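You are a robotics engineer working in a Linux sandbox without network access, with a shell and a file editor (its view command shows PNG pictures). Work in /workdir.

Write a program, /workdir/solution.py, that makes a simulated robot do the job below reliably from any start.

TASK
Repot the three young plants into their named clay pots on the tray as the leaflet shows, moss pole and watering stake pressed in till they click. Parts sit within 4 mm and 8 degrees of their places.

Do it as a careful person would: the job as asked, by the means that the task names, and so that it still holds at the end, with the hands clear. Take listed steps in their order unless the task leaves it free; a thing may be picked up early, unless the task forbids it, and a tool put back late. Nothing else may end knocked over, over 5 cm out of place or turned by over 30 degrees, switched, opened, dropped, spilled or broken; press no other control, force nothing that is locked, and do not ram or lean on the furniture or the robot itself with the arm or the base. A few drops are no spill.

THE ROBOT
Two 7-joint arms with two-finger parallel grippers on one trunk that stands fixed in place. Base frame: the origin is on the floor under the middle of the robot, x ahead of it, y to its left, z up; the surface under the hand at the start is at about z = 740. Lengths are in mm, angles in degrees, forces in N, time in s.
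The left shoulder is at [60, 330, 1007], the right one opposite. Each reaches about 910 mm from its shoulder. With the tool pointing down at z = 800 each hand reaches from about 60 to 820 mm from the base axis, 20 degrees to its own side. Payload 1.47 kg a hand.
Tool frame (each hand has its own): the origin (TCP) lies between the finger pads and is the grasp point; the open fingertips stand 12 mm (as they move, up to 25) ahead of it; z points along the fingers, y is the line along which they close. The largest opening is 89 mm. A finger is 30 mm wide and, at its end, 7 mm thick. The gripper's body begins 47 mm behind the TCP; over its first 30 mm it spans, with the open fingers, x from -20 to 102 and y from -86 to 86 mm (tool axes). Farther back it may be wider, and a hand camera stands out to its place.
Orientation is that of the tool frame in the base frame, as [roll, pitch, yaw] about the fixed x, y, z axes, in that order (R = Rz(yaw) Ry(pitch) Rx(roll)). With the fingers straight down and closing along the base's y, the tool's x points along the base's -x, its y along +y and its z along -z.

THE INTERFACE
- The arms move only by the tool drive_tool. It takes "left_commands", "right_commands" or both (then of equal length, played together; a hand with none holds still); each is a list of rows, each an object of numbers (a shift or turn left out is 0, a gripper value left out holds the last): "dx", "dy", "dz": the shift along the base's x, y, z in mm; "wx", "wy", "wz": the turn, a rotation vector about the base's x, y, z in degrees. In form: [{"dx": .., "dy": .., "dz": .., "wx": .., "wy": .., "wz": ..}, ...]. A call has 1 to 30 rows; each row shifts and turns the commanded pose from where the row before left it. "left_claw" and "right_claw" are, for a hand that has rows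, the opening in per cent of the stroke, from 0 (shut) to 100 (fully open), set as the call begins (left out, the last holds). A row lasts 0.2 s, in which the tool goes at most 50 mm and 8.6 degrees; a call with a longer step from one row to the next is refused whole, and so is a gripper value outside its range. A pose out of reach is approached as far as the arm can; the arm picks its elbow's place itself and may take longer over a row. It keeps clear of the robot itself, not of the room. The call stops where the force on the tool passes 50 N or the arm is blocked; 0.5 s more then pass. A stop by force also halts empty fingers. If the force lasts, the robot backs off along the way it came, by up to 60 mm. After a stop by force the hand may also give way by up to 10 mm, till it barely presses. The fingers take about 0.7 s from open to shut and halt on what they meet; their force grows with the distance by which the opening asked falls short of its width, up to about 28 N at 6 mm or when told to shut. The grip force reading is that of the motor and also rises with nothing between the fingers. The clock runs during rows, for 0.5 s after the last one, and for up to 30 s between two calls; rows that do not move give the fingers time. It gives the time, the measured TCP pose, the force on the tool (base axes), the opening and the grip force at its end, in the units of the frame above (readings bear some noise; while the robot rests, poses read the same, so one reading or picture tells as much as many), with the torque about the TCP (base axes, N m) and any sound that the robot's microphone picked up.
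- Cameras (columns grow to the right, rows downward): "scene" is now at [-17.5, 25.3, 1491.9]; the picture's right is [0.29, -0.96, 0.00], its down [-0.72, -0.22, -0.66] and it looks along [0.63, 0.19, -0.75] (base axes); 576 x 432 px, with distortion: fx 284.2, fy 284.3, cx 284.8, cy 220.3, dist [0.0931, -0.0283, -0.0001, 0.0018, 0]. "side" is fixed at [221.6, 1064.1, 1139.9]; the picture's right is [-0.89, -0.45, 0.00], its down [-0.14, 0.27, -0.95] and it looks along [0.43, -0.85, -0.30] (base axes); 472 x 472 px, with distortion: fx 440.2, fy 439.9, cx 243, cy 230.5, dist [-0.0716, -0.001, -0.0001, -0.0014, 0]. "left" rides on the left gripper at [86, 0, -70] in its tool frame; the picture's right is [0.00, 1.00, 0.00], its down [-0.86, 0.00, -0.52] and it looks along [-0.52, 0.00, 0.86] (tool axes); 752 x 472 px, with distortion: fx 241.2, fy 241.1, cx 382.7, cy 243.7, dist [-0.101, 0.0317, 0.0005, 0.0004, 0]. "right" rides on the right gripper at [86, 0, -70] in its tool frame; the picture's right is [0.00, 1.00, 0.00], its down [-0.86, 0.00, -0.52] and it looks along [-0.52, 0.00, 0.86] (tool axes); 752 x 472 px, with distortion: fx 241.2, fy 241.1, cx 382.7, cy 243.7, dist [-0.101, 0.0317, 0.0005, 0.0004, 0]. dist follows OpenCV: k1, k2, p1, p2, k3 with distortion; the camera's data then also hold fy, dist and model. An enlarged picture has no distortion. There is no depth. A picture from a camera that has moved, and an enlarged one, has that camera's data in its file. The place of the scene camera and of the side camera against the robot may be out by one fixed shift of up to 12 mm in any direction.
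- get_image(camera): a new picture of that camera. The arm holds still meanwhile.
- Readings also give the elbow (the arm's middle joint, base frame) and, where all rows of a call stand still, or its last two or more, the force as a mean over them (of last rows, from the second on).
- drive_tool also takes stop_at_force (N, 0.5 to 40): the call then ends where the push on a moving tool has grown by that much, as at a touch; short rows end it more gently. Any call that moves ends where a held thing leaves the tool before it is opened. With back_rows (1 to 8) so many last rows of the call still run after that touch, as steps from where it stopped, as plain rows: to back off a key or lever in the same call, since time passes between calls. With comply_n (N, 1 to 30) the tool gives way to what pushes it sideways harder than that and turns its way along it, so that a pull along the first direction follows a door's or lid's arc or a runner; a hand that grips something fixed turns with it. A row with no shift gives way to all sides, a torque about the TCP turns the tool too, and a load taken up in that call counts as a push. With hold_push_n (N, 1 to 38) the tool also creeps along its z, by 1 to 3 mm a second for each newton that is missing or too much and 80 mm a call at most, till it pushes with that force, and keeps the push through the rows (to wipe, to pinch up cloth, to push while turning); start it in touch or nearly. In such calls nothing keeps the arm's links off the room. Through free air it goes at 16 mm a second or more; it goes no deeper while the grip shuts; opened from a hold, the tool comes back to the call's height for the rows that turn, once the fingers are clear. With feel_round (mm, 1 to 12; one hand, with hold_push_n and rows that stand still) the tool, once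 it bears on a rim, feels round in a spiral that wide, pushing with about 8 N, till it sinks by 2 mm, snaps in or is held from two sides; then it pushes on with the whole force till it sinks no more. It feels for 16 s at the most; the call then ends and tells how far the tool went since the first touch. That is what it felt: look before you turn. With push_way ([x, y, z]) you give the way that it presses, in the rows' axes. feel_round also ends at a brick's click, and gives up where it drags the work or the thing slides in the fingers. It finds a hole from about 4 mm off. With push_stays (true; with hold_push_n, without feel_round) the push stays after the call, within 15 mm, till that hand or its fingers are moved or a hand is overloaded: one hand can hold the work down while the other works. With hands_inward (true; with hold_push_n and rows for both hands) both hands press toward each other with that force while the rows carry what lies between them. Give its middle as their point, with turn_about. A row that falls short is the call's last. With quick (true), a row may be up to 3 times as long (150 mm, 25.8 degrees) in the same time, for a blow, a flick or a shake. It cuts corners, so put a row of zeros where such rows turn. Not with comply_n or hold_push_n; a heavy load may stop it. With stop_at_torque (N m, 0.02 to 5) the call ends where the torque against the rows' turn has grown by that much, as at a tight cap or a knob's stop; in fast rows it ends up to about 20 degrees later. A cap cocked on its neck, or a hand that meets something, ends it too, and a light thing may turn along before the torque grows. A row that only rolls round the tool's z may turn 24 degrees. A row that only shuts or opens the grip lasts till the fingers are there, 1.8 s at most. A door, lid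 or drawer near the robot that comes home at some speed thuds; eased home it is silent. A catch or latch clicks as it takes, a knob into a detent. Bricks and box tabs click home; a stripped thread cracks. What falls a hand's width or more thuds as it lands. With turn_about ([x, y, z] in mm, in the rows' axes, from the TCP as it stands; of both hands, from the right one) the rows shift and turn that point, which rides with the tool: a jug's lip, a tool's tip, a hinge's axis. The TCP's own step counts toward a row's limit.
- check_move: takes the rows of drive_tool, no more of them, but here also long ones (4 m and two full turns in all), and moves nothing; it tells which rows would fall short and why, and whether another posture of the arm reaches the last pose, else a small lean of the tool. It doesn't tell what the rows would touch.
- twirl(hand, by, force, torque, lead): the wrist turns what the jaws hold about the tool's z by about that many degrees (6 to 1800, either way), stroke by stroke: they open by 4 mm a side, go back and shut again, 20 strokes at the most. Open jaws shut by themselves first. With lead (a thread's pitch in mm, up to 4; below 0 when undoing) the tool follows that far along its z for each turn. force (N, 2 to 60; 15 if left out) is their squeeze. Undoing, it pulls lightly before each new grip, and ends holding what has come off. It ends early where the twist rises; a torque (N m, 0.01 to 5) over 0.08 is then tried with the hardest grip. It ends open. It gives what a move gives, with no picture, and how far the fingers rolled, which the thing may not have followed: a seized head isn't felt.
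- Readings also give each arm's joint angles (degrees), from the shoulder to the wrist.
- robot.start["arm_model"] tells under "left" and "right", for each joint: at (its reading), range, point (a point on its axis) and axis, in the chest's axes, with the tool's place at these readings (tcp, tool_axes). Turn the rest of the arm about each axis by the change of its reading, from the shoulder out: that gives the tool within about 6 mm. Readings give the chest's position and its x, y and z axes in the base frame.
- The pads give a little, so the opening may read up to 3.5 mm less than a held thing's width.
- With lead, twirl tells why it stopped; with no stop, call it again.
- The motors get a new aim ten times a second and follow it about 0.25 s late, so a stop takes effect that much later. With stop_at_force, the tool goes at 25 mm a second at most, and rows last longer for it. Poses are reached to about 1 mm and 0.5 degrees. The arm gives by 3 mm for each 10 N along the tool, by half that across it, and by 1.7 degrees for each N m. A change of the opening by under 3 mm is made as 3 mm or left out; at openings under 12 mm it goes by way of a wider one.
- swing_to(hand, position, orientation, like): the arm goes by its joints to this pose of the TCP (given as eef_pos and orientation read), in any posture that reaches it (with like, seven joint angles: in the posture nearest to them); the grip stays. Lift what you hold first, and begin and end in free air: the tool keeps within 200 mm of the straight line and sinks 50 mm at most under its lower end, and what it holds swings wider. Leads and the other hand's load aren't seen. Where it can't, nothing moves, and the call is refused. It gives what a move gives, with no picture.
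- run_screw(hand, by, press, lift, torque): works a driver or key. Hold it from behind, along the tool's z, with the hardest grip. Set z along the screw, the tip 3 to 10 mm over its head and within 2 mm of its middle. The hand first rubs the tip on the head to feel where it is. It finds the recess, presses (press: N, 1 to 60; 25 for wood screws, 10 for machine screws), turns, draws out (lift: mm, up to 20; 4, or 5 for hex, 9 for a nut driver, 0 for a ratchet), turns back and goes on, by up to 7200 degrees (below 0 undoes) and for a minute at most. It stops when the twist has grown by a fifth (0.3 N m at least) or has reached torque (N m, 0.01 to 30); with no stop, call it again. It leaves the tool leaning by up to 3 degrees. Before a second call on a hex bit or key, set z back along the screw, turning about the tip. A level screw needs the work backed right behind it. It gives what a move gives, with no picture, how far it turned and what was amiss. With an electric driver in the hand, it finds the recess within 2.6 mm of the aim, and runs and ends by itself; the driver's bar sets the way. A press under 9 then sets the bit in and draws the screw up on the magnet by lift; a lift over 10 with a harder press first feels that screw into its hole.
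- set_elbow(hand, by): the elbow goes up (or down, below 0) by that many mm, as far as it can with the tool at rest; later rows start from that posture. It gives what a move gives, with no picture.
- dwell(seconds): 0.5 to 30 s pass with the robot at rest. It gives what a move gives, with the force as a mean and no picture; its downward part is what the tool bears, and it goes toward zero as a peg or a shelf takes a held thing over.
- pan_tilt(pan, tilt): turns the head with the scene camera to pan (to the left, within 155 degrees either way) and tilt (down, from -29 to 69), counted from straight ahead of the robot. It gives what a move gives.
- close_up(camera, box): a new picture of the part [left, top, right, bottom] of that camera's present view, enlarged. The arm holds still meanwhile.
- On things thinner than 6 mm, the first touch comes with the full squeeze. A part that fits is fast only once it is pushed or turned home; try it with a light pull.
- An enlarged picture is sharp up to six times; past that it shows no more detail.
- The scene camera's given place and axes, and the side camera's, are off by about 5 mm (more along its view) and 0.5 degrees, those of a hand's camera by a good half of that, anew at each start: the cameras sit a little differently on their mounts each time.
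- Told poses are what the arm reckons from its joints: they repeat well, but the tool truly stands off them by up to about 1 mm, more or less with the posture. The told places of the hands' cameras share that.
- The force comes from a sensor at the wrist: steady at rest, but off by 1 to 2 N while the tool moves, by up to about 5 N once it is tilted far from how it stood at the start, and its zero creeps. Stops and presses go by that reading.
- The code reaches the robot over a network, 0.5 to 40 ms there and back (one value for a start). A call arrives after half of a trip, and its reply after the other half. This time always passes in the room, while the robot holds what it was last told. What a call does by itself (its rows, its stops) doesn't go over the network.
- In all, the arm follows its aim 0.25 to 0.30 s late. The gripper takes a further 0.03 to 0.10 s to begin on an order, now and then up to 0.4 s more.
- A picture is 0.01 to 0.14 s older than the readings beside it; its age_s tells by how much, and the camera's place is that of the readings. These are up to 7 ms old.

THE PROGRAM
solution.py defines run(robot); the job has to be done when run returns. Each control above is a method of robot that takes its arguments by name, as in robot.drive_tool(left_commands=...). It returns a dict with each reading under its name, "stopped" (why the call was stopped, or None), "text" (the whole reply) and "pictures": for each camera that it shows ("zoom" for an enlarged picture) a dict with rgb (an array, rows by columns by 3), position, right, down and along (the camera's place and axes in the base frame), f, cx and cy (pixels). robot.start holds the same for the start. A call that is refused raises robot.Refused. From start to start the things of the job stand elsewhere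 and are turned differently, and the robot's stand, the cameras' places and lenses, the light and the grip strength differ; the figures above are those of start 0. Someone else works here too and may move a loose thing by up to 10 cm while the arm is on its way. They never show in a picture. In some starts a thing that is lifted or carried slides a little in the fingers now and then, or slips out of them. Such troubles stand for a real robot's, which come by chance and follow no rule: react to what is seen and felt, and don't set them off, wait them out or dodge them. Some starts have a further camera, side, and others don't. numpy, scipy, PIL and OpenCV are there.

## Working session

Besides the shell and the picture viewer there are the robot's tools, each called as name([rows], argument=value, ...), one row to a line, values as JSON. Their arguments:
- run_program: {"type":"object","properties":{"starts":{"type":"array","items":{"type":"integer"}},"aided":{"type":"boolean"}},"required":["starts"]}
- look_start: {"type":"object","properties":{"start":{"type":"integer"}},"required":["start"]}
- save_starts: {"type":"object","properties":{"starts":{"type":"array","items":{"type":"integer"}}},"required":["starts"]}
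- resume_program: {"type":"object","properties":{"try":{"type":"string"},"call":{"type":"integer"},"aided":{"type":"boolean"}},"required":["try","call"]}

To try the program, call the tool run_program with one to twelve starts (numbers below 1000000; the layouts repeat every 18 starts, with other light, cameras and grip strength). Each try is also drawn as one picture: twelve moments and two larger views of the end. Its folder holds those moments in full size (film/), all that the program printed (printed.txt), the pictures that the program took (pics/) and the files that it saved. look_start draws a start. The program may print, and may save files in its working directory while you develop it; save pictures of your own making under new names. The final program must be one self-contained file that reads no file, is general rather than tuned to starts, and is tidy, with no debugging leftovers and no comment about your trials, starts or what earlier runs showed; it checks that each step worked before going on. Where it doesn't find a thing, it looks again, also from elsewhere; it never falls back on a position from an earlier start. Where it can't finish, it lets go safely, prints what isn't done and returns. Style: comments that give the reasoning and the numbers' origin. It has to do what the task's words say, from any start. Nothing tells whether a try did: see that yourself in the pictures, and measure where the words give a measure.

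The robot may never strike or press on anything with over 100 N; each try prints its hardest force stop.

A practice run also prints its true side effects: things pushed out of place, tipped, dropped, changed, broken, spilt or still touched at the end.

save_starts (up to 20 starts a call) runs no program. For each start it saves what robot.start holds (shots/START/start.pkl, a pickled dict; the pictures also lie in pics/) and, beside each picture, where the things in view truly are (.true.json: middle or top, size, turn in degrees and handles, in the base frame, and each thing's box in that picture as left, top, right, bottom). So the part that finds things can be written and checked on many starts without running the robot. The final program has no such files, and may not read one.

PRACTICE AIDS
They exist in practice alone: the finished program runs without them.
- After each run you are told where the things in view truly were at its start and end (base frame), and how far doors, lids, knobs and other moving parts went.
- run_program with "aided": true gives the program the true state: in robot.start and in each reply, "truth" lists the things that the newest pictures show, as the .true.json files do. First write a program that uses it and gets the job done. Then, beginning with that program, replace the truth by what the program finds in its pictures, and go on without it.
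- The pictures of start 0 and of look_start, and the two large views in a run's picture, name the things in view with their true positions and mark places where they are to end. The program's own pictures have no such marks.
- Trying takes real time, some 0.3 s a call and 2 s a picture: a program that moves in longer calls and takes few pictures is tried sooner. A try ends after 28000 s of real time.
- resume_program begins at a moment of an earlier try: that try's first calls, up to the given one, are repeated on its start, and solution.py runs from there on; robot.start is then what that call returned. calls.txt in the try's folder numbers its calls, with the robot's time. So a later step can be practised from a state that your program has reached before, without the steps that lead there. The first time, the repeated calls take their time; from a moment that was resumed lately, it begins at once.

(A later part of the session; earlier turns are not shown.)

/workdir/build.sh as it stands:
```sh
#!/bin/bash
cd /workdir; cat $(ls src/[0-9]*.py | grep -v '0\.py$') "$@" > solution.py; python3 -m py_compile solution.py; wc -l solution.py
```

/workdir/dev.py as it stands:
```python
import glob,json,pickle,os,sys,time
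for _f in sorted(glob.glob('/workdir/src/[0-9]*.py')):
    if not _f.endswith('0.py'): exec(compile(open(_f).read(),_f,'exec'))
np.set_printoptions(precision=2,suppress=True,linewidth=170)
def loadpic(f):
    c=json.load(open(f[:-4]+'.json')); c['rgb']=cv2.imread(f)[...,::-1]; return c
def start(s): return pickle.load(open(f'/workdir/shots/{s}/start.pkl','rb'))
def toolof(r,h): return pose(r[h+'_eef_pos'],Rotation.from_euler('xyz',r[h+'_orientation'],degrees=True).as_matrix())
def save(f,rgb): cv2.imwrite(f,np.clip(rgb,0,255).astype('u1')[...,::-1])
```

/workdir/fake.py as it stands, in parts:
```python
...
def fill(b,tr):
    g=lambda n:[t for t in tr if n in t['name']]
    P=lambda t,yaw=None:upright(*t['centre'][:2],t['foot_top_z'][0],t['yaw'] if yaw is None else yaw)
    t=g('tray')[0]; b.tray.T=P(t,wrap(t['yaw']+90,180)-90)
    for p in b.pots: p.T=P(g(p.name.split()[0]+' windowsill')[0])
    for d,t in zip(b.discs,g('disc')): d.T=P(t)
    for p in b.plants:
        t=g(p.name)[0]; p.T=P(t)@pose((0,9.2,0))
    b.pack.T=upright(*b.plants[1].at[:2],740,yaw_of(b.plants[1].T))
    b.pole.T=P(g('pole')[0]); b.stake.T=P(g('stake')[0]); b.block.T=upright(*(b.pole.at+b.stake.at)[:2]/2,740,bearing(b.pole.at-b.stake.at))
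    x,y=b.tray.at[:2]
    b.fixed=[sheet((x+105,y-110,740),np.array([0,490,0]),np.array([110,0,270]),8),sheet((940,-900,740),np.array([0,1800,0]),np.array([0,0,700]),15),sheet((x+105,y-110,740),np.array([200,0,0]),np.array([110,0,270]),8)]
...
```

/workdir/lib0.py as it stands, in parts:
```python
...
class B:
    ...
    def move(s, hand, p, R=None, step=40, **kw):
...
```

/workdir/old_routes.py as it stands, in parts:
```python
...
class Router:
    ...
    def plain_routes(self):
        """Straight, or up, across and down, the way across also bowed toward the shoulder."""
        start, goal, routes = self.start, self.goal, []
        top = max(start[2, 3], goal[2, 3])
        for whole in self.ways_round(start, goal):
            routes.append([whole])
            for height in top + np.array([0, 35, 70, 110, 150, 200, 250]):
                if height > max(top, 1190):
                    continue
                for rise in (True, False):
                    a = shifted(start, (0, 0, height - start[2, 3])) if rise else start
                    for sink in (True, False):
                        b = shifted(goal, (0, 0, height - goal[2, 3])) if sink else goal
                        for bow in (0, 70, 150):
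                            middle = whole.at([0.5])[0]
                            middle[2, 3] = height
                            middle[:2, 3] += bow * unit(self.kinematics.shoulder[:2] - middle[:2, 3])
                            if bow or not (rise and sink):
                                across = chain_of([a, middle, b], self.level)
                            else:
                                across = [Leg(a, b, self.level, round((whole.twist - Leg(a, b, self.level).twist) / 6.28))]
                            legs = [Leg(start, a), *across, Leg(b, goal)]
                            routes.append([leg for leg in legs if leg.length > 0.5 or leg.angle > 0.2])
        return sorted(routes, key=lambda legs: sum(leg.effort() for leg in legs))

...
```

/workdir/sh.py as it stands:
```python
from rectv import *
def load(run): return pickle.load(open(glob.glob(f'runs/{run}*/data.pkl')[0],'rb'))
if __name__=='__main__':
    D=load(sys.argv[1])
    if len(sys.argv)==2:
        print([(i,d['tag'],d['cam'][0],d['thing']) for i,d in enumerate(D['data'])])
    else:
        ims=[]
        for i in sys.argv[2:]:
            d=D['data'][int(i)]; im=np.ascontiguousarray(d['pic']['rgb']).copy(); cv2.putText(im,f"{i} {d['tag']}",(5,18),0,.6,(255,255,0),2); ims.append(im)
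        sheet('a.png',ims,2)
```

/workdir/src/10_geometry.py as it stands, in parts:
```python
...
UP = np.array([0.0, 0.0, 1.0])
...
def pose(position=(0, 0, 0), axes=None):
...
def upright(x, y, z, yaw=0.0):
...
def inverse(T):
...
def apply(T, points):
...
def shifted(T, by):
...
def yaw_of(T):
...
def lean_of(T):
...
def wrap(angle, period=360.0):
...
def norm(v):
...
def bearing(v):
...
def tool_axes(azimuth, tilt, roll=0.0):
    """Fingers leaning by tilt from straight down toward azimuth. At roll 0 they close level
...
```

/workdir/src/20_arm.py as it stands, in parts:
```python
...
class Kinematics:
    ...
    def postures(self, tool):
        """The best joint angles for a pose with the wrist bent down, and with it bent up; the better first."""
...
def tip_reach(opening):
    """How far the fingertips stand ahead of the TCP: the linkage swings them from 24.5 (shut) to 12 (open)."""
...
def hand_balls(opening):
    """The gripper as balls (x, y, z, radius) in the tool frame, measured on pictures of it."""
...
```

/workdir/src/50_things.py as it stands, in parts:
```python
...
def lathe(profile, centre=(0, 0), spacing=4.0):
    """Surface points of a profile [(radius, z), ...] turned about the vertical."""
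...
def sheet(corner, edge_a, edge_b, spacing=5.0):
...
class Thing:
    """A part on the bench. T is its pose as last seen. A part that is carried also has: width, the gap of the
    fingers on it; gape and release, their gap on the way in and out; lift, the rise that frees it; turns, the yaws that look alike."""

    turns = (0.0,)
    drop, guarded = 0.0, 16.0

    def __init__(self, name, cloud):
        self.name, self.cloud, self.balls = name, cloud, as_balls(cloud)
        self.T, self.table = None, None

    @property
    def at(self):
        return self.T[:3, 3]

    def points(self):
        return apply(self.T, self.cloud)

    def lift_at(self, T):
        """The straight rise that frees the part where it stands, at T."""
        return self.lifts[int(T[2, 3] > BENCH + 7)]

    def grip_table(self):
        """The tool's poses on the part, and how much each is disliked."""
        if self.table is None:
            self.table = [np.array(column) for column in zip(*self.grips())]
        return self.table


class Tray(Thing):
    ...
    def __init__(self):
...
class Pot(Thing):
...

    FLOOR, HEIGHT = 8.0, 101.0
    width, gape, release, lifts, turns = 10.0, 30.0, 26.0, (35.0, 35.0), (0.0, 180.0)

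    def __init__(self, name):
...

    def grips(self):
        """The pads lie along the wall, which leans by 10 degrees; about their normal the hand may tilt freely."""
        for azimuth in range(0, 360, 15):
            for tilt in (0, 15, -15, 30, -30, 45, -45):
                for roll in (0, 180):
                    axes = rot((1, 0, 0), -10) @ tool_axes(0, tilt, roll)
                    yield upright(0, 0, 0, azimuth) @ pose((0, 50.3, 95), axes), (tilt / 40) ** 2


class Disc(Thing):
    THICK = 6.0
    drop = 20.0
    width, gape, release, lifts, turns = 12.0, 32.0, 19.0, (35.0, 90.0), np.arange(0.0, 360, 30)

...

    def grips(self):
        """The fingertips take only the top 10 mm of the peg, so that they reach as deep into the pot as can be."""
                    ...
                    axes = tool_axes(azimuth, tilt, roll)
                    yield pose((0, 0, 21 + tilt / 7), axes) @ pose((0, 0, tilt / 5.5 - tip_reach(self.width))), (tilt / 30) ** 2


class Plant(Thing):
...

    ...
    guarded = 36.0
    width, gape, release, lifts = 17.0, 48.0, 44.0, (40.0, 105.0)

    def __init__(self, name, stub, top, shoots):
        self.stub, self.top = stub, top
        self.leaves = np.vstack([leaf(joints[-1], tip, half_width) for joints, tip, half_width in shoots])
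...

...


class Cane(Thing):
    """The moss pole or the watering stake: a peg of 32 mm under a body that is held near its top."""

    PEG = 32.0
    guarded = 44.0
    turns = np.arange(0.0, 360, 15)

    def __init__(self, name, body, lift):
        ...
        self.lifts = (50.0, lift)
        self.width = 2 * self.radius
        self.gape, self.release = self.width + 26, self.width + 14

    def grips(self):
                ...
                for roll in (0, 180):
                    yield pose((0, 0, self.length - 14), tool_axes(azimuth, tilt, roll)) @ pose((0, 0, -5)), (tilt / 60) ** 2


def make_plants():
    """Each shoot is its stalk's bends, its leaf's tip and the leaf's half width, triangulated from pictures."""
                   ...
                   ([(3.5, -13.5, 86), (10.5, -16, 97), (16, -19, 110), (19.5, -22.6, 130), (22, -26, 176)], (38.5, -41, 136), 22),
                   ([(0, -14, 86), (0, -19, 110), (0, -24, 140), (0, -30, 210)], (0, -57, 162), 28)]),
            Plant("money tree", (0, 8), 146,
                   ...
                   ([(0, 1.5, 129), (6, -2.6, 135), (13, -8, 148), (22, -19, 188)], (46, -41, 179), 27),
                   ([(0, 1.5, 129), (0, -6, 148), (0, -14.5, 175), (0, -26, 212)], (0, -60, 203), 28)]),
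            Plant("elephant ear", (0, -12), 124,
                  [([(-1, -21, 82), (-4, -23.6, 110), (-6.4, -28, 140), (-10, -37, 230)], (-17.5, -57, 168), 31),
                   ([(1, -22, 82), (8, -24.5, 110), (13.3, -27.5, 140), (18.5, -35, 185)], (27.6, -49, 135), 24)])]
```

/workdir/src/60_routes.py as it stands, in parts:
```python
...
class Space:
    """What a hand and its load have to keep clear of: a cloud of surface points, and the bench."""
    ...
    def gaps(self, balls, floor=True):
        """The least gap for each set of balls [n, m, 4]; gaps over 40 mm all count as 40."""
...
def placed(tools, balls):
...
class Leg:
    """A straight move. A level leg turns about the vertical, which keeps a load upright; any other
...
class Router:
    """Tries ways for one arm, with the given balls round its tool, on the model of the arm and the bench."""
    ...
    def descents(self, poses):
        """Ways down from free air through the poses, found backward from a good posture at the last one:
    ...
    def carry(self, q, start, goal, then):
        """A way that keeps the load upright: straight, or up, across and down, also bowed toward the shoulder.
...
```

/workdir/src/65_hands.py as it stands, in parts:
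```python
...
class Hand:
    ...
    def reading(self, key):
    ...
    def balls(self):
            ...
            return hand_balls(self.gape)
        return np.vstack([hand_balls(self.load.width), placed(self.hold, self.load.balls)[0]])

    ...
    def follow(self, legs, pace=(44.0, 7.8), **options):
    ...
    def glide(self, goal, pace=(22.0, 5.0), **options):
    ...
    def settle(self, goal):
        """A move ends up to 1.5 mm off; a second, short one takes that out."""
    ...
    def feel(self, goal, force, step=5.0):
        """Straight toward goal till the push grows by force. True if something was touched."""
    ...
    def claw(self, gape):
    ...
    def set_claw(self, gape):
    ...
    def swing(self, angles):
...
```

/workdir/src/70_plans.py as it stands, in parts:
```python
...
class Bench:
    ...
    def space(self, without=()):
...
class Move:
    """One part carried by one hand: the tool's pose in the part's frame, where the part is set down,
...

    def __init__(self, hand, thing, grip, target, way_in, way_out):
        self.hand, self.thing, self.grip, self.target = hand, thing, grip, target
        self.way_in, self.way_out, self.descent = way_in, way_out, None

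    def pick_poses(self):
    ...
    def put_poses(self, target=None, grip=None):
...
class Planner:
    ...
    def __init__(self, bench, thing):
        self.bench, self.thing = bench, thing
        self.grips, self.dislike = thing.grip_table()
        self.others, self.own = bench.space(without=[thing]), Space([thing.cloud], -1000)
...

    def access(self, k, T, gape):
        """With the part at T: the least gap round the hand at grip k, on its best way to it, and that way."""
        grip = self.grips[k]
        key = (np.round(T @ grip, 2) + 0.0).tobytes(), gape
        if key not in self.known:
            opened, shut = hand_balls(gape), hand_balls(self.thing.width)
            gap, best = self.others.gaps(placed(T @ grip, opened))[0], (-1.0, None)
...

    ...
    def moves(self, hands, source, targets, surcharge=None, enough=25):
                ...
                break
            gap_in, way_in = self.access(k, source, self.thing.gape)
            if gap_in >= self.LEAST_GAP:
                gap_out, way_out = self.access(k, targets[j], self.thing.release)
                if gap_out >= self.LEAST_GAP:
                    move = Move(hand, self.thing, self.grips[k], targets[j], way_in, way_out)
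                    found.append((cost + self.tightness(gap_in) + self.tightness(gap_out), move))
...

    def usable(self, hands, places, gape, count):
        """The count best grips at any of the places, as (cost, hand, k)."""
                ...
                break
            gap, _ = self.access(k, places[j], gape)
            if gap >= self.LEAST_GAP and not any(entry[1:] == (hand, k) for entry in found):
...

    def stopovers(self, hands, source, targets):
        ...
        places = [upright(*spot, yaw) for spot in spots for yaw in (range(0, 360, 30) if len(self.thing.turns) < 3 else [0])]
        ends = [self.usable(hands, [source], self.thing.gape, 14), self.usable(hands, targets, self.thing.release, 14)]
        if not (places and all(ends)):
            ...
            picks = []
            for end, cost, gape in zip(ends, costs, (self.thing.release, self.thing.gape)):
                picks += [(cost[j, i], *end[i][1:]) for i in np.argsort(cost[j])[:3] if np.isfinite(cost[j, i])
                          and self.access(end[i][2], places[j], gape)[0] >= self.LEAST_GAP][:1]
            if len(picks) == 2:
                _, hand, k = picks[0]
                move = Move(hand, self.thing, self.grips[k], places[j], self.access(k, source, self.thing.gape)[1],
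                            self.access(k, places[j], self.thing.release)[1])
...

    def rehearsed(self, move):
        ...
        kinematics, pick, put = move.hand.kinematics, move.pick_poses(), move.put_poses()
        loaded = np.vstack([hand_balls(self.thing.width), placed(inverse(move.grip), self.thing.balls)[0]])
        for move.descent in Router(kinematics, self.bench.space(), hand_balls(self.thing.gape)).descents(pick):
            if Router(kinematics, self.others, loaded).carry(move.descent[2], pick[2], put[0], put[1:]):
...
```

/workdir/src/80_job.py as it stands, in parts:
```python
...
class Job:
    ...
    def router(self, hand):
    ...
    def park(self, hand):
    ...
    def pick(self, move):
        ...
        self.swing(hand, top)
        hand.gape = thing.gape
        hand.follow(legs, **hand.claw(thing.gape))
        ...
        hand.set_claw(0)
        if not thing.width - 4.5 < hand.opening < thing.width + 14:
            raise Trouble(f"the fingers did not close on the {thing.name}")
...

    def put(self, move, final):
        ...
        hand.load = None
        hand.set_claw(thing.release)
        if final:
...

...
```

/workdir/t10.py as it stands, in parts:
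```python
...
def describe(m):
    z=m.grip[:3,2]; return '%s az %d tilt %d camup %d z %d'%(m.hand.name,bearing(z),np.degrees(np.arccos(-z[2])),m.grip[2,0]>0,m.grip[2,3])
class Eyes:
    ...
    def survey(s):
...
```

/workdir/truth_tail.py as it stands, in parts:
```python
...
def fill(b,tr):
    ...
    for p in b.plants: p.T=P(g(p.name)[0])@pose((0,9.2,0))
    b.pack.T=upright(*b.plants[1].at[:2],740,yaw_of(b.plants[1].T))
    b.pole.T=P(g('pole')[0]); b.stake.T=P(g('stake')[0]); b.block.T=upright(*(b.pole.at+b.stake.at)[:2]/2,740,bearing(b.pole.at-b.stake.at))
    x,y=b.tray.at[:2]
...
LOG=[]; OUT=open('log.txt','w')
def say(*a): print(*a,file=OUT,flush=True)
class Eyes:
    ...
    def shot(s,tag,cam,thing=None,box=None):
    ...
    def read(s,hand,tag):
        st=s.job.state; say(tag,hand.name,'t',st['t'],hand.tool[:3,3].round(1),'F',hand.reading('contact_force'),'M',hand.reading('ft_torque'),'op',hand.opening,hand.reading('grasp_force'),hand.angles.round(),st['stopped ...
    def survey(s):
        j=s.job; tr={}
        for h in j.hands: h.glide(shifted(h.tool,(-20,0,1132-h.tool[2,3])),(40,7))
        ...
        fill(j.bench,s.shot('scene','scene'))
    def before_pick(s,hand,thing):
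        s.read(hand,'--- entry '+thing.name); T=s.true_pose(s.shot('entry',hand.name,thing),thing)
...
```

```bash
cd /workdir && cat > t7.py <<'EOF'
from dev import *
rim=lathe([(46,75),(48.7,87),(53,88),(54.5,85),(54,70)],spacing=2.5)
def pinch(p,az,tilt,h,d,roll=180,ox=0):
    T=pose((*p.stub,h),tool_axes(az,tilt,roll))@pose((-ox,0,d-24))
    core=np.vstack([p.stalks,lathe([(8.5,72),(8.5,p.top)],p.stub,1.5)]); l=apply(inverse(T),core); l=l[(abs(l[:,0])<15)&(l[:,2]<24)&(l[:,2]>-30)]
    return T@pose((0,(l[:,1].max()+l[:,1].min())/2,0)),np.ptp(l[:,1])
if __name__=='__main__':
  P=make_plants()
  for p,fam in ((P[0],[(0,(16,22)),(180,(16,22)),(51,(12,)),(129,(12,)),(90,(-2,4)),(-51,(12,26))]),(P[2],[(0,(18,)),(180,(18,)),(90,(4,10))])):
    L=Space([p.leaves],-1000); B=Space([p.ball],-1000); Rm=Space([rim],-1000); print(p.name,'h: width leaf/leafopen/ball/rim')
    for az,ds in fam:
      for d in ds:
        for tilt in ((60,68,75,82,88) if p is P[0] else (30,45,60,75)):
            row=[]
            for h in (96,100,104,108):
                T,w=pinch(p,az,tilt,h,d); b=placed(T,hand_balls(round(w))); o=placed(T,hand_balls(round(w)+20))
                row.append('%d: w%2.0f %2.0f/%2.0f/%2.0f/%2.0f'%(h,w,L.gaps(b)[0],L.gaps(o)[0],B.gaps(b)[0],min(Rm.gaps(b)[0],Rm.gaps(o)[0])))
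            print(az,'d',d,'tilt',tilt,' | '.join(row))
EOF
python3 t7.py
```

```text
monstera h: width leaf/leafopen/ball/rim
0 d 16 tilt 60 96: w24 -6/-6/ 1/ 3 | 100: w25 -7/-7/ 5/ 6 | 104: w26 -6/-6/ 9/ 6 | 108: w26 -7/-7/13/ 8
0 d 16 tilt 68 96: w23  2/-1/ 2/ 4 | 100: w24 -1/-4/ 6/ 7 | 104: w25 -4/-5/10/ 7 | 108: w25 -6/-7/14/ 8
0 d 16 tilt 75 96: w23  5/ 4/ 3/ 2 | 100: w23  2/-0/ 7/ 6 | 104: w24 -2/-4/11/ 8 | 108: w25 -5/-6/15/ 9
0 d 16 tilt 82 96: w22 10/ 9/ 4/-2 | 100: w23  6/ 5/ 8/ 2 | 104: w24  2/ 1/12/ 6 | 108: w24 -1/-2/16/10
0 d 16 tilt 88 96: w22 14/13/ 5/-5 | 100: w22 10/ 9/ 9/-2 | 104: w23  6/ 5/13/ 2 | 108: w24  2/ 2/17/ 5
0 d 22 tilt 60 96: w24 -9/-9/-2/ 1 | 100: w25 -9/-9/ 2/ 4 | 104: w25 -6/-7/ 6/ 6 | 108: w26 -7/-7/10/ 6
0 d 22 tilt 68 96: w23 -1/-2/-0/ 3 | 100: w24 -2/-6/ 4/ 5 | 104: w25 -4/-6/ 8/ 5 | 108: w25 -6/-6/12/ 6
0 d 22 tilt 75 96: w23  3/ 3/ 2/ 0 | 100: w23  2/-1/ 5/ 4 | 104: w24 -0/-4/ 9/ 6 | 108: w25 -4/-6/13/ 7
0 d 22 tilt 82 96: w22  8/ 8/ 4/-3 | 100: w23  6/ 5/ 8/-0 | 104: w24  4/ 1/12/ 3 | 108: w24  1/-2/16/ 6
0 d 22 tilt 88 96: w22 13/13/ 5/-6 | 100: w22 11/ 9/ 9/-4 | 104: w23  7/ 5/13/-2 | 108: w24  3/ 1/17/ 0
180 d 16 tilt 60 96: w24 -6/-6/ 1/ 3 | 100: w25 -3/-4/ 5/ 6 | 104: w26 -4/-6/ 9/ 6 | 108: w26 -6/-7/13/ 8
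180 d 16 tilt 68 96: w23  5/ 5/ 2/ 4 | 100: w24  4/ 3/ 6/ 7 | 104: w25  3/ 0/10/ 7 | 108: w25 -0/-2/14/ 8
180 d 16 tilt 75 96: w23 11/11/ 3/ 2 | 100: w23  9/ 9/ 7/ 6 | 104: w24  7/ 6/11/ 8 | 108: w25  3/ 2/15/ 9
180 d 16 tilt 82 96: w22 18/18/ 4/-2 | 100: w23 15/14/ 8/ 2 | 104: w24 12/11/12/ 6 | 108: w24  8/ 7/16/10
180 d 16 tilt 88 96: w22 24/23/ 5/-5 | 100: w22 20/19/ 9/-2 | 104: w23 16/15/13/ 2 | 108: w24 12/11/17/ 5
180 d 22 tilt 60 96: w24 -9/-9/-1/ 1 | 100: w25 -9/-9/ 2/ 4 | 104: w25 -6/-6/ 6/ 6 | 108: w26 -9/-9/10/ 6
180 d 22 tilt 68 96: w23  0/ 0/ 0/ 3 | 100: w24 -1/-1/ 4/ 5 | 104: w25 -2/-2/ 8/ 5 | 108: w25 -2/-4/12/ 6
180 d 22 tilt 75 96: w23  7/ 7/ 2/ 0 | 100: w23  5/ 5/ 6/ 4 | 104: w24  3/ 3/10/ 6 | 108: w25  2/ 1/14/ 7
180 d 22 tilt 82 96: w22 14/14/ 4/-3 | 100: w23 11/11/ 8/-0 | 104: w24  9/ 9/12/ 3 | 108: w24  7/ 7/16/ 6
180 d 22 tilt 88 96: w22 20/20/ 5/-6 | 100: w22 17/17/ 9/-4 | 104: w23 14/14/13/-2 | 108: w24 12/11/17/ 0
51 d 12 tilt 60 96: w31 -7/-7/ 3/ 1 | 100: w32 -7/-5/ 7/ 2 | 104: w32 -6/-6/11/ 4 | 108: w34 -8/-6/15/ 6
51 d 12 tilt 68 96: w30 -4/-1/ 3/ 1 | 100: w32 -5/-1/ 7/ 2 | 104: w32 -6/-2/11/ 4 | 108: w33 -7/-4/15/ 6
51 d 12 tilt 75 96: w30  2/ 2/ 4/-1 | 100: w31 -2/ 2/ 8/ 2 | 104: w32 -4/ 1/12/ 4 | 108: w33 -6/-0/16/ 7
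51 d 12 tilt 82 96: w30  7/ 7/ 5/-3 | 100: w31  4/ 6/ 8/ 1 | 104: w32  1/ 5/12/ 4 | 108: w33 -2/ 3/16/ 7
51 d 12 tilt 88 96: w30 12/12/ 5/-5 | 100: w31 10/10/ 9/-1 | 104: w32  6/ 8/13/ 2 | 108: w33  3/ 7/17/ 6
129 d 12 tilt 60 96: w31 -7/-7/ 3/ 1 | 100: w32 -6/-5/ 7/ 3 | 104: w32 -7/-5/11/ 4 | 108: w34 -6/-4/15/ 6
129 d 12 tilt 68 96: w30 -3/-3/ 3/ 1 | 100: w32 -3/-3/ 7/ 2 | 104: w32 -3/-1/11/ 4 | 108: w33 -4/-1/15/ 6
129 d 12 tilt 75 96: w30  4/ 4/ 4/-1 | 100: w31  2/ 2/ 8/ 2 | 104: w32  1/ 1/12/ 4 | 108: w33 -0/ 2/16/ 7
129 d 12 tilt 82 96: w30 12/12/ 5/-3 | 100: w31  9/ 9/ 8/ 1 | 104: w32  7/ 7/12/ 4 | 108: w33  5/ 5/16/ 7
129 d 12 tilt 88 96: w30 19/18/ 5/-5 | 100: w31 16/15/ 9/-1 | 104: w32 13/11/13/ 2 | 108: w33 10/ 8/17/ 6
90 d -2 tilt 60 96: w40 -1/-3/12/ 5 | 100: w42 -3/-2/16/ 8 | 104: w43 -4/-3/20/11 | 108: w45 -3/-3/24/14
90 d -2 tilt 68 96: w39  5/ 2/10/ 3 | 100: w41  3/-1/14/ 6 | 104: w42  1/-2/18/ 9 | 108: w44 -1/-2/22/12
90 d -2 tilt 75 96: w38 10/ 6/ 9/ 1 | 100: w40  8/ 2/13/ 4 | 104: w41  5/-0/17/ 8 | 108: w43  2/-2/21/11
90 d -2 tilt 82 96: w37 15/10/ 8/-2 | 100: w39 12/ 6/12/ 2 | 104: w40  9/ 2/16/ 5 | 108: w42  5/-1/20/ 9
90 d -2 tilt 88 96: w37 19/14/ 7/-3 | 100: w38 15/10/11/-2 | 104: w40 12/ 5/15/ 2 | 108: w41  9/ 2/19/ 6
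90 d 4 tilt 60 96: w40 -3/-3/ 9/ 5 | 100: w42 -6/-2/13/ 8 | 104: w43 -7/-3/17/10 | 108: w45 -6/-3/21/12
90 d 4 tilt 68 96: w39  2/ 2/ 8/ 3 | 100: w41 -0/-1/12/ 6 | 104: w42 -2/-2/16/ 9 | 108: w44 -5/-2/20/12
90 d 4 tilt 75 96: w38  7/ 6/ 7/ 1 | 100: w40  4/ 2/11/ 4 | 104: w41  2/-0/15/ 8 | 108: w43 -0/-2/19/11
90 d 4 tilt 82 96: w37 12/10/ 7/-2 | 100: w39  9/ 6/11/ 2 | 104: w40  6/ 2/15/ 5 | 108: w42  4/-1/19/ 9
90 d 4 tilt 88 96: w37 16/14/ 6/-2 | 100: w38 13/10/10/-2 | 104: w40 10/ 5/14/ 2 | 108: w41  7/ 2/18/ 6
-51 d 12 tilt 60 96: w31 16/15/ 3/ 3 | 100: w32 13/11/ 7/ 3 | 104: w33 11/ 8/11/ 3 | 108: w34  8/ 5/15/ 6
-51 d 12 tilt 68 96: w31 21/16/ 4/ 3 | 100: w32 18/13/ 8/ 3 | 104: w32 15/10/11/ 4 | 108: w33 13/ 7/15/ 6
-51 d 12 tilt 75 96: w30 25/18/ 4/ 2 | 100: w31 21/14/ 8/ 3 | 104: w32 18/11/12/ 4 | 108: w33 15/ 8/16/ 6
-51 d 12 tilt 82 96: w30 25/18/ 5/-1 | 100: w31 22/15/ 9/ 2 | 104: w32 18/11/13/ 4 | 108: w33 15/ 8/17/ 6
-51 d 12 tilt 88 96: w30 26/18/ 6/-5 | 100: w31 22/15/10/-1 | 104: w32 18/11/14/ 1 | 108: w33 15/ 8/18/ 3
-51 d 26 tilt 60 96: w31  5/ 5/-3/-3 | 100: w32  4/ 4/ 1/-2 | 104: w33  4/ 4/ 5/-2 | 108: w34  5/ 4/ 9/-1
-51 d 26 tilt 68 96: w31 18/15/-0/-2 | 100: w32 14/13/ 3/-2 | 104: w32 11/10/ 7/-1 | 108: w33  8/ 7/11/-0
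-51 d 26 tilt 75 96: w30 20/18/ 1/-2 | 100: w31 17/14/ 5/-2 | 104: w32 14/11/ 9/-2 | 108: w33 11/ 8/13/ 1
-51 d 26 tilt 82 96: w30 23/18/ 4/-8 | 100: w31 20/15/ 8/-4 | 104: w32 16/11/12/-1 | 108: w33 13/ 8/16/ 3
-51 d 26 tilt 88 96: w30 25/18/ 6/-10 | 100: w31 22/15/ 9/-9 | 104: w32 18/11/12/-6 | 108: w33 15/ 8/16/-2
elephant ear h: width leaf/leafopen/ball/rim
0 d 18 tilt 30 96: w26 -12/-12/-1/ 1 | 100: w26 -13/-13/ 2/ 1 | 104: w27 -15/-15/ 6/ 1 | 108: w27 -16/-16/10/ 3
0 d 18 tilt 45 96: w24  2/ 2/-1/ 1 | 100: w25 -0/-0/ 2/ 2 | 104: w26 -2/-2/ 6/ 2 | 108: w26 -3/-3/10/ 4
0 d 18 tilt 60 96: w23 -8/-8/-0/ 1 | 100: w24 -9/-9/ 4/ 3 | 104: w24 -10/-10/ 8/ 4 | 108: w25 -10/-10/12/ 4
0 d 18 tilt 75 96: w23  6/ 6/ 2/ 1 | 100: w24  6/ 6/ 6/ 3 | 104: w24  5/ 5/10/ 4 | 108: w24  5/ 5/14/ 6
180 d 18 tilt 30 96: w25 -24/-24/-1/ 1 | 100: w26 -24/-24/ 2/ 1 | 104: w26 -24/-24/ 6/ 2 | 108: w26 -23/-23/10/ 3
180 d 18 tilt 45 96: w25 -7/-7/-1/ 1 | 100: w26 -9/-9/ 2/ 1 | 104: w26 -10/-10/ 6/ 2 | 108: w27 -11/-11/10/ 3
180 d 18 tilt 60 96: w24 -3/-3/-0/ 1 | 100: w25  1/ 1/ 4/ 2 | 104: w25  2/-2/ 8/ 3 | 108: w25 -0/-5/12/ 4
180 d 18 tilt 75 96: w24 11/11/ 2/ 0 | 100: w24 13/11/ 6/ 3 | 104: w24 10/ 8/10/ 3 | 108: w25  6/ 4/14/ 5
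90 d 4 tilt 30 96: w25 -25/-25/12/ 9 | 100: w26 -24/-24/16/10 | 104: w27 -23/-23/20/13 | 108: w27 -24/-24/24/16
90 d 4 tilt 45 96: w23 -7/-7/ 9/ 9 | 100: w24 -9/-9/13/11 | 104: w25 -10/-10/17/12 | 108: w26 -11/-11/21/15
90 d 4 tilt 60 96: w21 -10/-10/ 7/ 7 | 100: w22 -10/-10/11/10 | 104: w22 -8/-8/15/13 | 108: w23 -7/-7/19/15
90 d 4 tilt 75 96: w20 13/14/ 6/ 2 | 100: w21  9/10/10/ 5 | 104: w21  5/ 7/14/ 9 | 108: w22  1/ 3/18/12
90 d 10 tilt 30 96: w24 -25/-25/ 6/ 9 | 100: w25 -25/-25/10/10 | 104: w25 -23/-23/14/12 | 108: w26 -24/-24/18/13
90 d 10 tilt 45 96: w23 -8/-8/ 5/ 9 | 100: w24 -9/-9/ 9/11 | 104: w25 -10/-10/13/12 | 108: w26 -11/-11/17/14
90 d 10 tilt 60 96: w21 -10/-10/ 4/ 7 | 100: w22 -10/-10/ 8/10 | 104: w22 -10/-10/12/13 | 108: w23 -10/-10/16/15
90 d 10 tilt 75 96: w20  9/ 9/ 5/ 2 | 100: w21  9/10/ 8/ 5 | 104: w21  6/ 6/12/ 9 | 108: w22  2/ 2/16/12
```

```bash
cd /workdir && python3 - <<'EOF'
s=open('src/50_things.py').read()
s=s.replace('''    """A part on the bench. T is its pose as last seen. A part that is carried also has: width, the gap of the
    fingers on it; gape and release, their gap on the way in and out; lift, the rise that frees it; turns, the yaws that look alike."""
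''','''    """A part on the bench; T is its pose as last seen. A part that is carried also has: slack, how much wider
    than the grip the fingers stand on the way in and out; lifts, the rise that frees it on the bench and in
    a holder; turns, the yaws that look alike; guarded, the last stretch over its place that is felt down."""
''')
s=s.replace('''"""The tool's poses on the part, and how much each is disliked."""''','''"""The tool's poses on the part, the width between the fingers, and how much each grip is disliked."""''')
s=s.replace("width, gape, release, lifts, turns = 10.0, 30.0, 26.0, (35.0, 35.0), (0.0, 180.0)","slack, lifts, turns = (22, 16), (35.0, 35.0), (0.0, 180.0)")
s=s.replace("pose((0, 50.3, 95), axes), (tilt / 40) ** 2","pose((0, 50.3, 95), axes), 10, (tilt / 40) ** 2")
s=s.replace("width, gape, release, lifts, turns = 12.0, 32.0, 19.0, (35.0, 90.0), np.arange(0.0, 360, 30)","slack, lifts, turns = (20, 7), (35.0, 90.0), np.arange(0.0, 360, 30)")
s=s.replace("tip_reach(self.width))), (tilt / 30) ** 2","tip_reach(12))), 12, (tilt / 30) ** 2")
s=s.replace("width, gape, release, lifts = 17.0, 48.0, 44.0, (40.0, 105.0)","slack, lifts = (22, 22), (40.0, 105.0)")
s=s.replace('''        self.width = 2 * self.radius
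        self.gape, self.release = self.width + 26, self.width + 14
''','')
s=s.replace("    guarded = 44.0\n","    guarded, slack = 44.0, (26, 14)\n")
s=s.replace("@ pose((0, 0, -5)), (tilt / 60) ** 2","@ pose((0, 0, -5))\n                    yield tool, round(2 * self.radius), (tilt / 60) ** 2").replace("yield pose((0, 0, self.length - 14)","tool = pose((0, 0, self.length - 14)")
s=s.replace("def __init__(self, name, stub, top, shoots):\n        self.stub, self.top = stub, top","def __init__(self, name, stub, top, shoots, holds):\n        self.stub, self.top, self.holds = stub, top, holds")
a=s.index('    def grips(self):\n        shapes'); b=s.index('class Cane')
s=s[:a]+'''    def grips(self):
        """The jaws are centred on all that comes between them, stalks included."""
        core = np.vstack([self.stalks, lathe([(8.5, 72), (8.5, self.top)], self.stub, 1.5)])
        for azimuths, tilt, roll, height, beyond, aside, dislike in self.holds:
            for azimuth in azimuths:
                tool = pose((*self.stub, height), tool_axes(azimuth, tilt, roll)) @ pose((aside, 0, beyond - 24))
                x, y, z = apply(inverse(tool), core).T
                y = y[(np.abs(x) < 15) & (np.abs(z + 3) < 27)]
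                yield tool @ pose((0, (y.min() + y.max()) / 2, 0)), round(np.ptp(y)), dislike


'''+s[b:]
s=s.replace("(0, -57, 162), 28)]),","""(0, -57, 162), 28)],
                  [((2,), 82, 180, 100, 16, 0, 2), ((178,), 76, 180, 102, 16, 0, 2), ((90,), 82, 180, 102, 0, 0, 2),
                   ((51, 129), 86, 180, 104, 12, 0, 2), ((-51, -129), 60, 180, 105, 12, 0, 2), ((-51, -129), 78, 180, 105, 12, 0, 2)]),""")
s=s.replace("(0, -60, 203), 28)]),","""(0, -60, 203), 28)],
                  [(range(-180, 1, 15), 60, 180, 106, 14, 0, 0), (range(-180, 180, 15), 75, 180, 105, 12, 0, 0),
                   (range(-135, -44, 15), 40, 0, 104, 12, 0, 0), (range(-180, 180, 15), 85, 180, 107, 12, 0, 0.5)]),""")
s=s.replace("(27.6, -49, 135), 24)])]","""(27.6, -49, 135), 24)],
                  [((-85,), 30, 0, 100, 10, 9, 0), ((-85,), 45, 0, 105, 7, 5, 0), ((-85,), 60, 180, 106, 6, -4, 0),
                   ((0, 180), 78, 180, 104, 18, 0, 0), ((0,), 45, 0, 104, 18, 0, 0), ((-60,), 60, 180, 106, 12, 0, 0)])]""")
open('src/50_things.py','w').write(s)

s=open('src/70_plans.py').read()
s=s.replace('''    def __init__(self, hand, thing, grip, target, way_in, way_out):
        self.hand, self.thing, self.grip, self.target = hand, thing, grip, target
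''','''    def __init__(self, hand, thing, k, target, way_in, way_out):
        self.hand, self.thing, self.target = hand, thing, target
        self.grip, self.width, _ = (column[k] for column in thing.grip_table())
        self.gape, self.release = self.width + np.array(thing.slack)
''')
s=s.replace("self.grips, self.dislike = thing.grip_table()","self.grips, self.widths, self.dislike = thing.grip_table()")
s=s.replace('''    def access(self, k, T, gape):''','''    def access(self, k, T, leaving):''')
s=s.replace("        grip = self.grips[k]\n","        grip, gape = self.grips[k], self.widths[k] + self.thing.slack[leaving]\n")
s=s.replace("hand_balls(gape), hand_balls(self.thing.width)","hand_balls(gape), hand_balls(self.widths[k])")
s=s.replace("self.thing.gape)[1]","False)[1]").replace("source, self.thing.gape)","source, False)").replace("self.thing.release)","True)").replace("[source], self.thing.gape,","[source], False,").replace("targets, self.thing.release,","targets, True,").replace("(self.thing.release, self.thing.gape)","(True, False)")
s=s.replace("def usable(self, hands, places, gape, count)","def usable(self, hands, places, leaving, count)").replace("self.access(k, places[j], gape)","self.access(k, places[j], leaving)").replace("for end, cost, gape in","for end, cost, leaving in").replace("places[j], gape)[0]","places[j], leaving)[0]")
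s=s.replace("Move(hand, self.thing, self.grips[k],","Move(hand, self.thing, k,")
s=s.replace("[hand_balls(self.thing.width), placed","[hand_balls(move.width), placed").replace("hand_balls(self.thing.gape)).descents","hand_balls(move.gape)).descents")
open('src/70_plans.py','w').write(s)
s=open('src/65_hands.py').read()
s=s.replace("hand_balls(self.load.width)","hand_balls(round(self.opening))")
open('src/65_hands.py','w').write(s)
s=open('src/80_job.py').read()
s=s.replace("thing.gape","move.gape").replace("thing.width","move.width").replace("thing.release","move.release")
open('src/80_job.py','w').write(s)
EOF
grep -n "gape\|release" src/70_plans.py
cat > exp_tail.py <<'EOF'
def describe(g):
    z=g[:3,2]; return 'az %d tilt %d camup %d z %d'%(round(bearing(z)),round(np.degrees(np.arccos(-z[2]))),g[2,0]>0,g[2,3])
def tp(s,tr,thing):
    t=min([t for t in tr if all(w in t['name'] for w in thing.name.split())],key=lambda t:norm(np.array(t['centre'][:2])-thing.at[:2]))
    return upright(*t['centre'][:2],t['foot_top_z'][0],t['yaw'])@pose((0,9.2,0)),t['tilt']
def trial(job,hand,th,k,nextyaw=None,look=True):
    e=job.eyes; pl=Planner(job.bench,th); tg=upright(*th.at,yaw_of(th.T) if nextyaw is None else nextyaw)
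    gi,wi=pl.access(k,th.T,False); go,wo=pl.access(k,tg,True); say('== ',th.name,k,describe(pl.grips[k]),'w',pl.widths[k],'gaps %.1f %.1f'%(gi,go),wi,wo)
    if wi is None or wo is None: return
    m=Move(hand,th,k,tg,wi,wo); d=next(Router(hand.kinematics,job.bench.space(),hand_balls(m.gape)).descents(m.pick_poses()),None)
    if d is None: say('  no descent'); return
    job.swing(hand,d[0]); hand.gape=m.gape; hand.follow(d[1],**hand.claw(m.gape))
    entry,grasp,lifted=m.pick_poses()
    def rep(tag,pic=False):
        tr=e.shot(tag,'scene',th,box) if pic else e.shot(tag,hand.name,th); T,tilt=tp(e,tr,th); D=inverse(th.T)@T
        say('  ',tag,'d',D[:3,3].round(1),'dyaw %.0f tilt %d'%(yaw_of(D),tilt),'op',hand.opening,'F',hand.reading('contact_force')); return T
    box=None
    t=hand.feel(grasp,4.0); hand.settle(grasp); rep('in touch=%s'%t)
    hand.set_claw(0); hand.load,hand.hold=th,inverse(hand.tool)@th.T
    hand.glide(lifted); rep('lifted')
    above,seat,out=m.put_poses()
    hand.follow([Leg(hand.tool,above,True)],(32,7)); hand.glide(shifted(seat,15*UP)); t=hand.feel(shifted(seat,-4*UP),4.0,3.0); say('   seat',t,(hand.tool[:3,3]-seat[:3,3]).round(1))
    hand.load=None; hand.set_claw(m.release); rep('open'); t=hand.feel(hand.tool@pose(wo),4.0); th.T=rep('out touch=%s'%t)
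def run(robot):
    job=Job(robot); b=job.bench; e=job.eyes; L,R=job.hands
    try:
        e.survey()
        EXP(job,b,e,L,R)
    except Exception: traceback.print_exc(file=OUT); print(traceback.format_exc()[-300:])
    pickle.dump(dict(start=robot.start,data=LOG),open('data.pkl','wb')); OUT.close()
EOF
cat > e1.py <<'EOF'
def EXP(job,b,e,L,R):
    th=b.plants[0]; az=[bearing(g[:3,2]) for g in th.grip_table()[0]]
    pl=Planner(b,th); tg=upright(560,-200,740,0); m=Move(R,th,0,tg,pl.access(0,th.T,False)[1],pl.access(0,tg,True)[1])
    tg=upright(540,-300,740,-90+10); m.target=upright(540,-280,740,-40)
    b.fixed.append(sheet((490,-520,740),np.array([200,0,0]),np.array([0,0,25])))
    m.target=upright(520,330,740,-30)
EOF
python3 - <<'EOF'
from dev import *
for p in make_plants():
    if p.name=='money tree': continue
    G,W,_=p.grip_table(); S=Space([p.cloud],-1000)
    for k,(g,w) in enumerate(zip(G,W)): print(p.name,k,round(bearing(g[:3,2])),round(180-lean_of(g)),w,S.gaps(placed(g,hand_balls(w+22))).round(1))
EOF
grep -n "263.0\|get_image" runs/010*/calls.txt | tail -8
```

```text
29:        self.gape, self.release = self.width + np.array(thing.slack)
52:        grip, gape = self.grips[k], self.widths[k] + self.thing.slack[leaving]
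53:        key = (np.round(T @ grip, 2) + 0.0).tobytes(), gape
55:            opened, shut = hand_balls(gape), hand_balls(self.widths[k])
164:        for move.descent in Router(kinematics, self.bench.space(), hand_balls(move.gape)).descents(pick):
monstera 0 2 82 23 [4.9]
monstera 1 178 76 23 [8.1]
monstera 2 90 82 40 [4.1]
monstera 3 51 86 32 [7.3]
monstera 4 129 86 32 [10.4]
monstera 5 -51 60 33 [6.7]
monstera 6 -129 60 33 [11.1]
monstera 7 -51 78 32 [9.5]
monstera 8 -129 78 32 [11.]
elephant ear 0 -85 30 17 [6.8]
elephant ear 1 -85 45 17 [11.1]
elephant ear 2 -85 60 17 [11.]
elephant ear 3 0 78 24 [11.2]
elephant ear 4 180 78 24 [9.5]
elephant ear 5 0 45 26 [-6.]
elephant ear 6 -60 60 21 [10.9]
155:155 237.8 s get_image
161:161 245.7 s get_image
163:163 251.2 s get_image
171:171 263.0 s drive_tool
172:172 263.0 s get_image
177:177 279.5 s get_image
185:185 289.3 s get_image
187:187 293.6 s get_image
```

```bash
cd /workdir && python3 - <<'EOF'
s=open('truth_tail.py').read()
a=s.index("        j=s.job; tr={}"); b=s.index("    def before_pick")
s=s[:a]+'''        j=s.job; tr=s.shot('scene','scene')
        if j.state['t']<1:
            for h in j.hands: h.glide(shifted(h.tool,(-20,0,1132-h.tool[2,3])),(40,7))
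        else:
            try: fill(j.bench,tr)
            except IndexError: pass
        for h in j.hands: j.park(h) if j.bench.fixed else (h.glide(shifted(h.tool@pose((0,0,-40)),(-60,0,1132-h.tool[2,3])),(40,7)) if h.tool[2,3]<1120 else 0,h.swing(h.kinematics.postures(h.rest)[0]))
        j.state=j.robot.pan_tilt(pan=12,tilt=48)
        fill(j.bench,s.shot('scene','scene'))
'''+s[b:]
s=s.replace("    b.pack.T=upright(*b.plants[1].at[:2],740,yaw_of(b.plants[1].T))\n","    b.pack.T=P(g('pack')[0],wrap(g('pack')[0]['yaw']+90,180)) if g('pack') else upright(*b.plants[1].at[:2],740,yaw_of(b.plants[1].T))\n")
s=s.replace("def run(robot):\n    job=Job(robot)\n","def run(robot):\n    job=Job(robot)\n")
open('truth_tail.py','w').write(s)
s=open('exp_tail.py').read()
s=s.replace("def trial(job,hand,th,k,nextyaw=None,look=True):","def trial(job,hand,th,k,nextyaw=None,spot=None):").replace("tg=upright(*th.at,yaw_of","tg=upright(*(th.at if spot is None else spot),yaw_of")
s=s.replace("hand.follow([Leg(hand.tool,above,True)],(32,7));","hand.follow(job.router(hand).carry(hand.angles,hand.tool,above,[seat]) or [Leg(hand.tool,above,True)],(32,7));")
open('exp_tail.py','w').write(s)
EOF
cat > e1.py <<'EOF'
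def EXP(job,b,e,L,R):
    th=b.plants[0]; S=(610,-245,740)
    for k,y in ((0,35),(5,35),(7,-10),(0,-51),(3,-90),(2,-129),(4,-170),(1,-170)): trial(job,R,th,k,y,S)
EOF
./build.sh truth_tail.py exp_tail.py e1.py
```

```text
1302 solution.py
```

resume_program(try="010_start2", call=172, aided=true)

```text
start 2: the program ran to its end; ended at 279 s after 9 calls; force stops 0; side effects: rp pack is still touched; picture: runs/011_start2/film.png
truly, at the start (base frame, mm): windowsill tray middle [707.0, 206.0, 750.0], turned -90.0 degrees; terracotta windowsill pot middle [707.0, 539.0, 790.0], turned 10.0 degrees; drain disc middle [494.0, 525.0, 755.0], turned 143.0 degrees; young monstera middle [812.0, -101.0, 861.0], turned 5.0 degrees; cream windowsill pot middle [495.0, 410.0, 790.0], turned -89.0 degrees; drain disc middle [567.0, 211.0, 755.0], turned 15.0 degrees; young money tree middle [698.0, -113.0, 856.0], turned 5.0 degrees; slate windowsill pot middle [416.0, 256.0, 790.0], turned -56.0 degrees; drain disc middle [453.0, 123.0, 755.0], turned 149.0 degrees; young elephant ear middle [583.0, -123.0, 872.0], turned 5.0 degrees; moss pole middle [594.0, 27.0, 857.0], turned -96.0 degrees; watering stake middle [534.0, 33.0, 808.0], turned -96.0 degrees; cane block middle [564.0, 30.0, 759.0], turned -96.0 degrees; cedar slat middle [525.0, -415.0, 750.0], turned -88.0 degrees; nursery pack middle [697.0, -103.0, 777.0], turned -85.0 degrees; cedar slat middle [577.0, -419.0, 750.0], turned -91.0 degrees
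truly, at the end (base frame, mm): windowsill tray middle [707.0, 206.0, 750.0], turned -90.0 degrees; terracotta windowsill pot middle [708.0, 340.0, 794.0], turned 91.0 degrees; drain disc middle [709.0, 341.0, 764.0], turned 152.0 degrees; young monstera middle [868.0, -94.0, 860.0], turned 4.0 degrees; cream windowsill pot middle [707.0, 205.0, 794.0], turned -90.0 degrees; drain disc middle [707.0, 204.0, 764.0], turned 33.0 degrees; young money tree middle [697.0, 206.0, 865.0], turned -88.0 degrees; slate windowsill pot middle [706.0, 72.0, 794.0], turned -90.0 degrees; drain disc middle [706.0, 74.0, 764.0], turned 150.0 degrees; young elephant ear middle [709.0, 61.0, 881.0], turned 24.0 degrees; moss pole middle [594.0, 27.0, 857.0], turned -96.0 degrees; watering stake middle [534.0, 33.0, 808.0], turned -96.0 degrees; nursery pack middle [753.0, -95.0, 777.0], turned -86.0 degrees; cane block middle [564.0, 30.0, 759.0], turned -96.0 degrees; cedar slat middle [785.0, -423.0, 750.0], turned -89.0 degrees; cedar slat middle [733.0, -419.0, 750.0], turned -91.0 degrees
^^^^
  File "solution.py", line 895, in glide
    self.follow([Leg(self.tool, goal)], pace, **options)
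    ~~~~~~~~~~~^^^^^^^^^^^^^^^^^^^^^^^^^^^^^^^^^^^^^^^^^
  File "solution.py", line 892, in follow
    raise Trouble(f"the {self.name} arm fell short")
<run_path>.Trouble: the right arm fell short
```

```bash
cd /workdir && cat runs/011*/log.txt | cut -c1-200; tail -11 runs/011*/calls.txt; python3 sh.py 011; python3 sh.py 011 0 1 2
```

```text
==  monstera 0 az 2 tilt 82 camup 1 z 101 w 23 gaps 4.4 4.4 [-1.87198411e-15 -1.59604304e-16 -7.00000000e+01] [-1.87198411e-15 -1.59604304e-16 -7.00000000e+01]
Traceback (most recent call last):
  File "solution.py", line 1297, in run
    EXP(job,b,e,L,R)
    ~~~^^^^^^^^^^^^^
  File "solution.py", line 1302, in EXP
    for k,y in ((0,35),(5,35),(7,-10),(0,-51),(3,-90),(2,-129),(4,-170),(1,-170)): trial(job,R,th,k,y,S)
                                                                                   ~~~~~^^^^^^^^^^^^^^^^
  File "solution.py", line 1287, in trial
    t=hand.feel(grasp,4.0); hand.settle(grasp); rep('in touch=%s'%t)
                            ~~~~~~~~~~~^^^^^^^
  File "solution.py", line 901, in settle
    self.glide(goal)
    ~~~~~~~~~~^^^^^^
  File "solution.py", line 895, in glide
    self.follow([Leg(self.tool, goal)], pace, **options)
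    ~~~~~~~~~~~^^^^^^^^^^^^^^^^^^^^^^^^^^^^^^^^^^^^^^^^^
  File "solution.py", line 892, in follow
    raise Trouble(f"the {self.name} arm fell short")
<run_path>.Trouble: the right arm fell short
171 264.1 s drive_tool
172 264.1 s get_image
173 264.2 s get_image
174 266.4 s drive_tool
175 269.4 s swing_to
176 270.4 s pan_tilt
177 270.4 s get_image
178 273.4 s swing_to
179 275.7 s drive_tool
180 277.1 s drive_tool
181 278.6 s drive_tool
[(0, 'scene', 's', None), (1, 'scene', 's', None)]Traceback (most recent call last):
  File "/workdir/sh.py", line 10, in <module>
    d=D['data'][int(i)]; im=np.ascontiguousarray(d['pic']['rgb']).copy(); cv2.putText(im,f"{i} {d['tag']}",(5,18),0,.6,(255,255,0),2); ims.append(im)
      ~~~~~~~~~^^^^^^^^
IndexError: list index out of range
```

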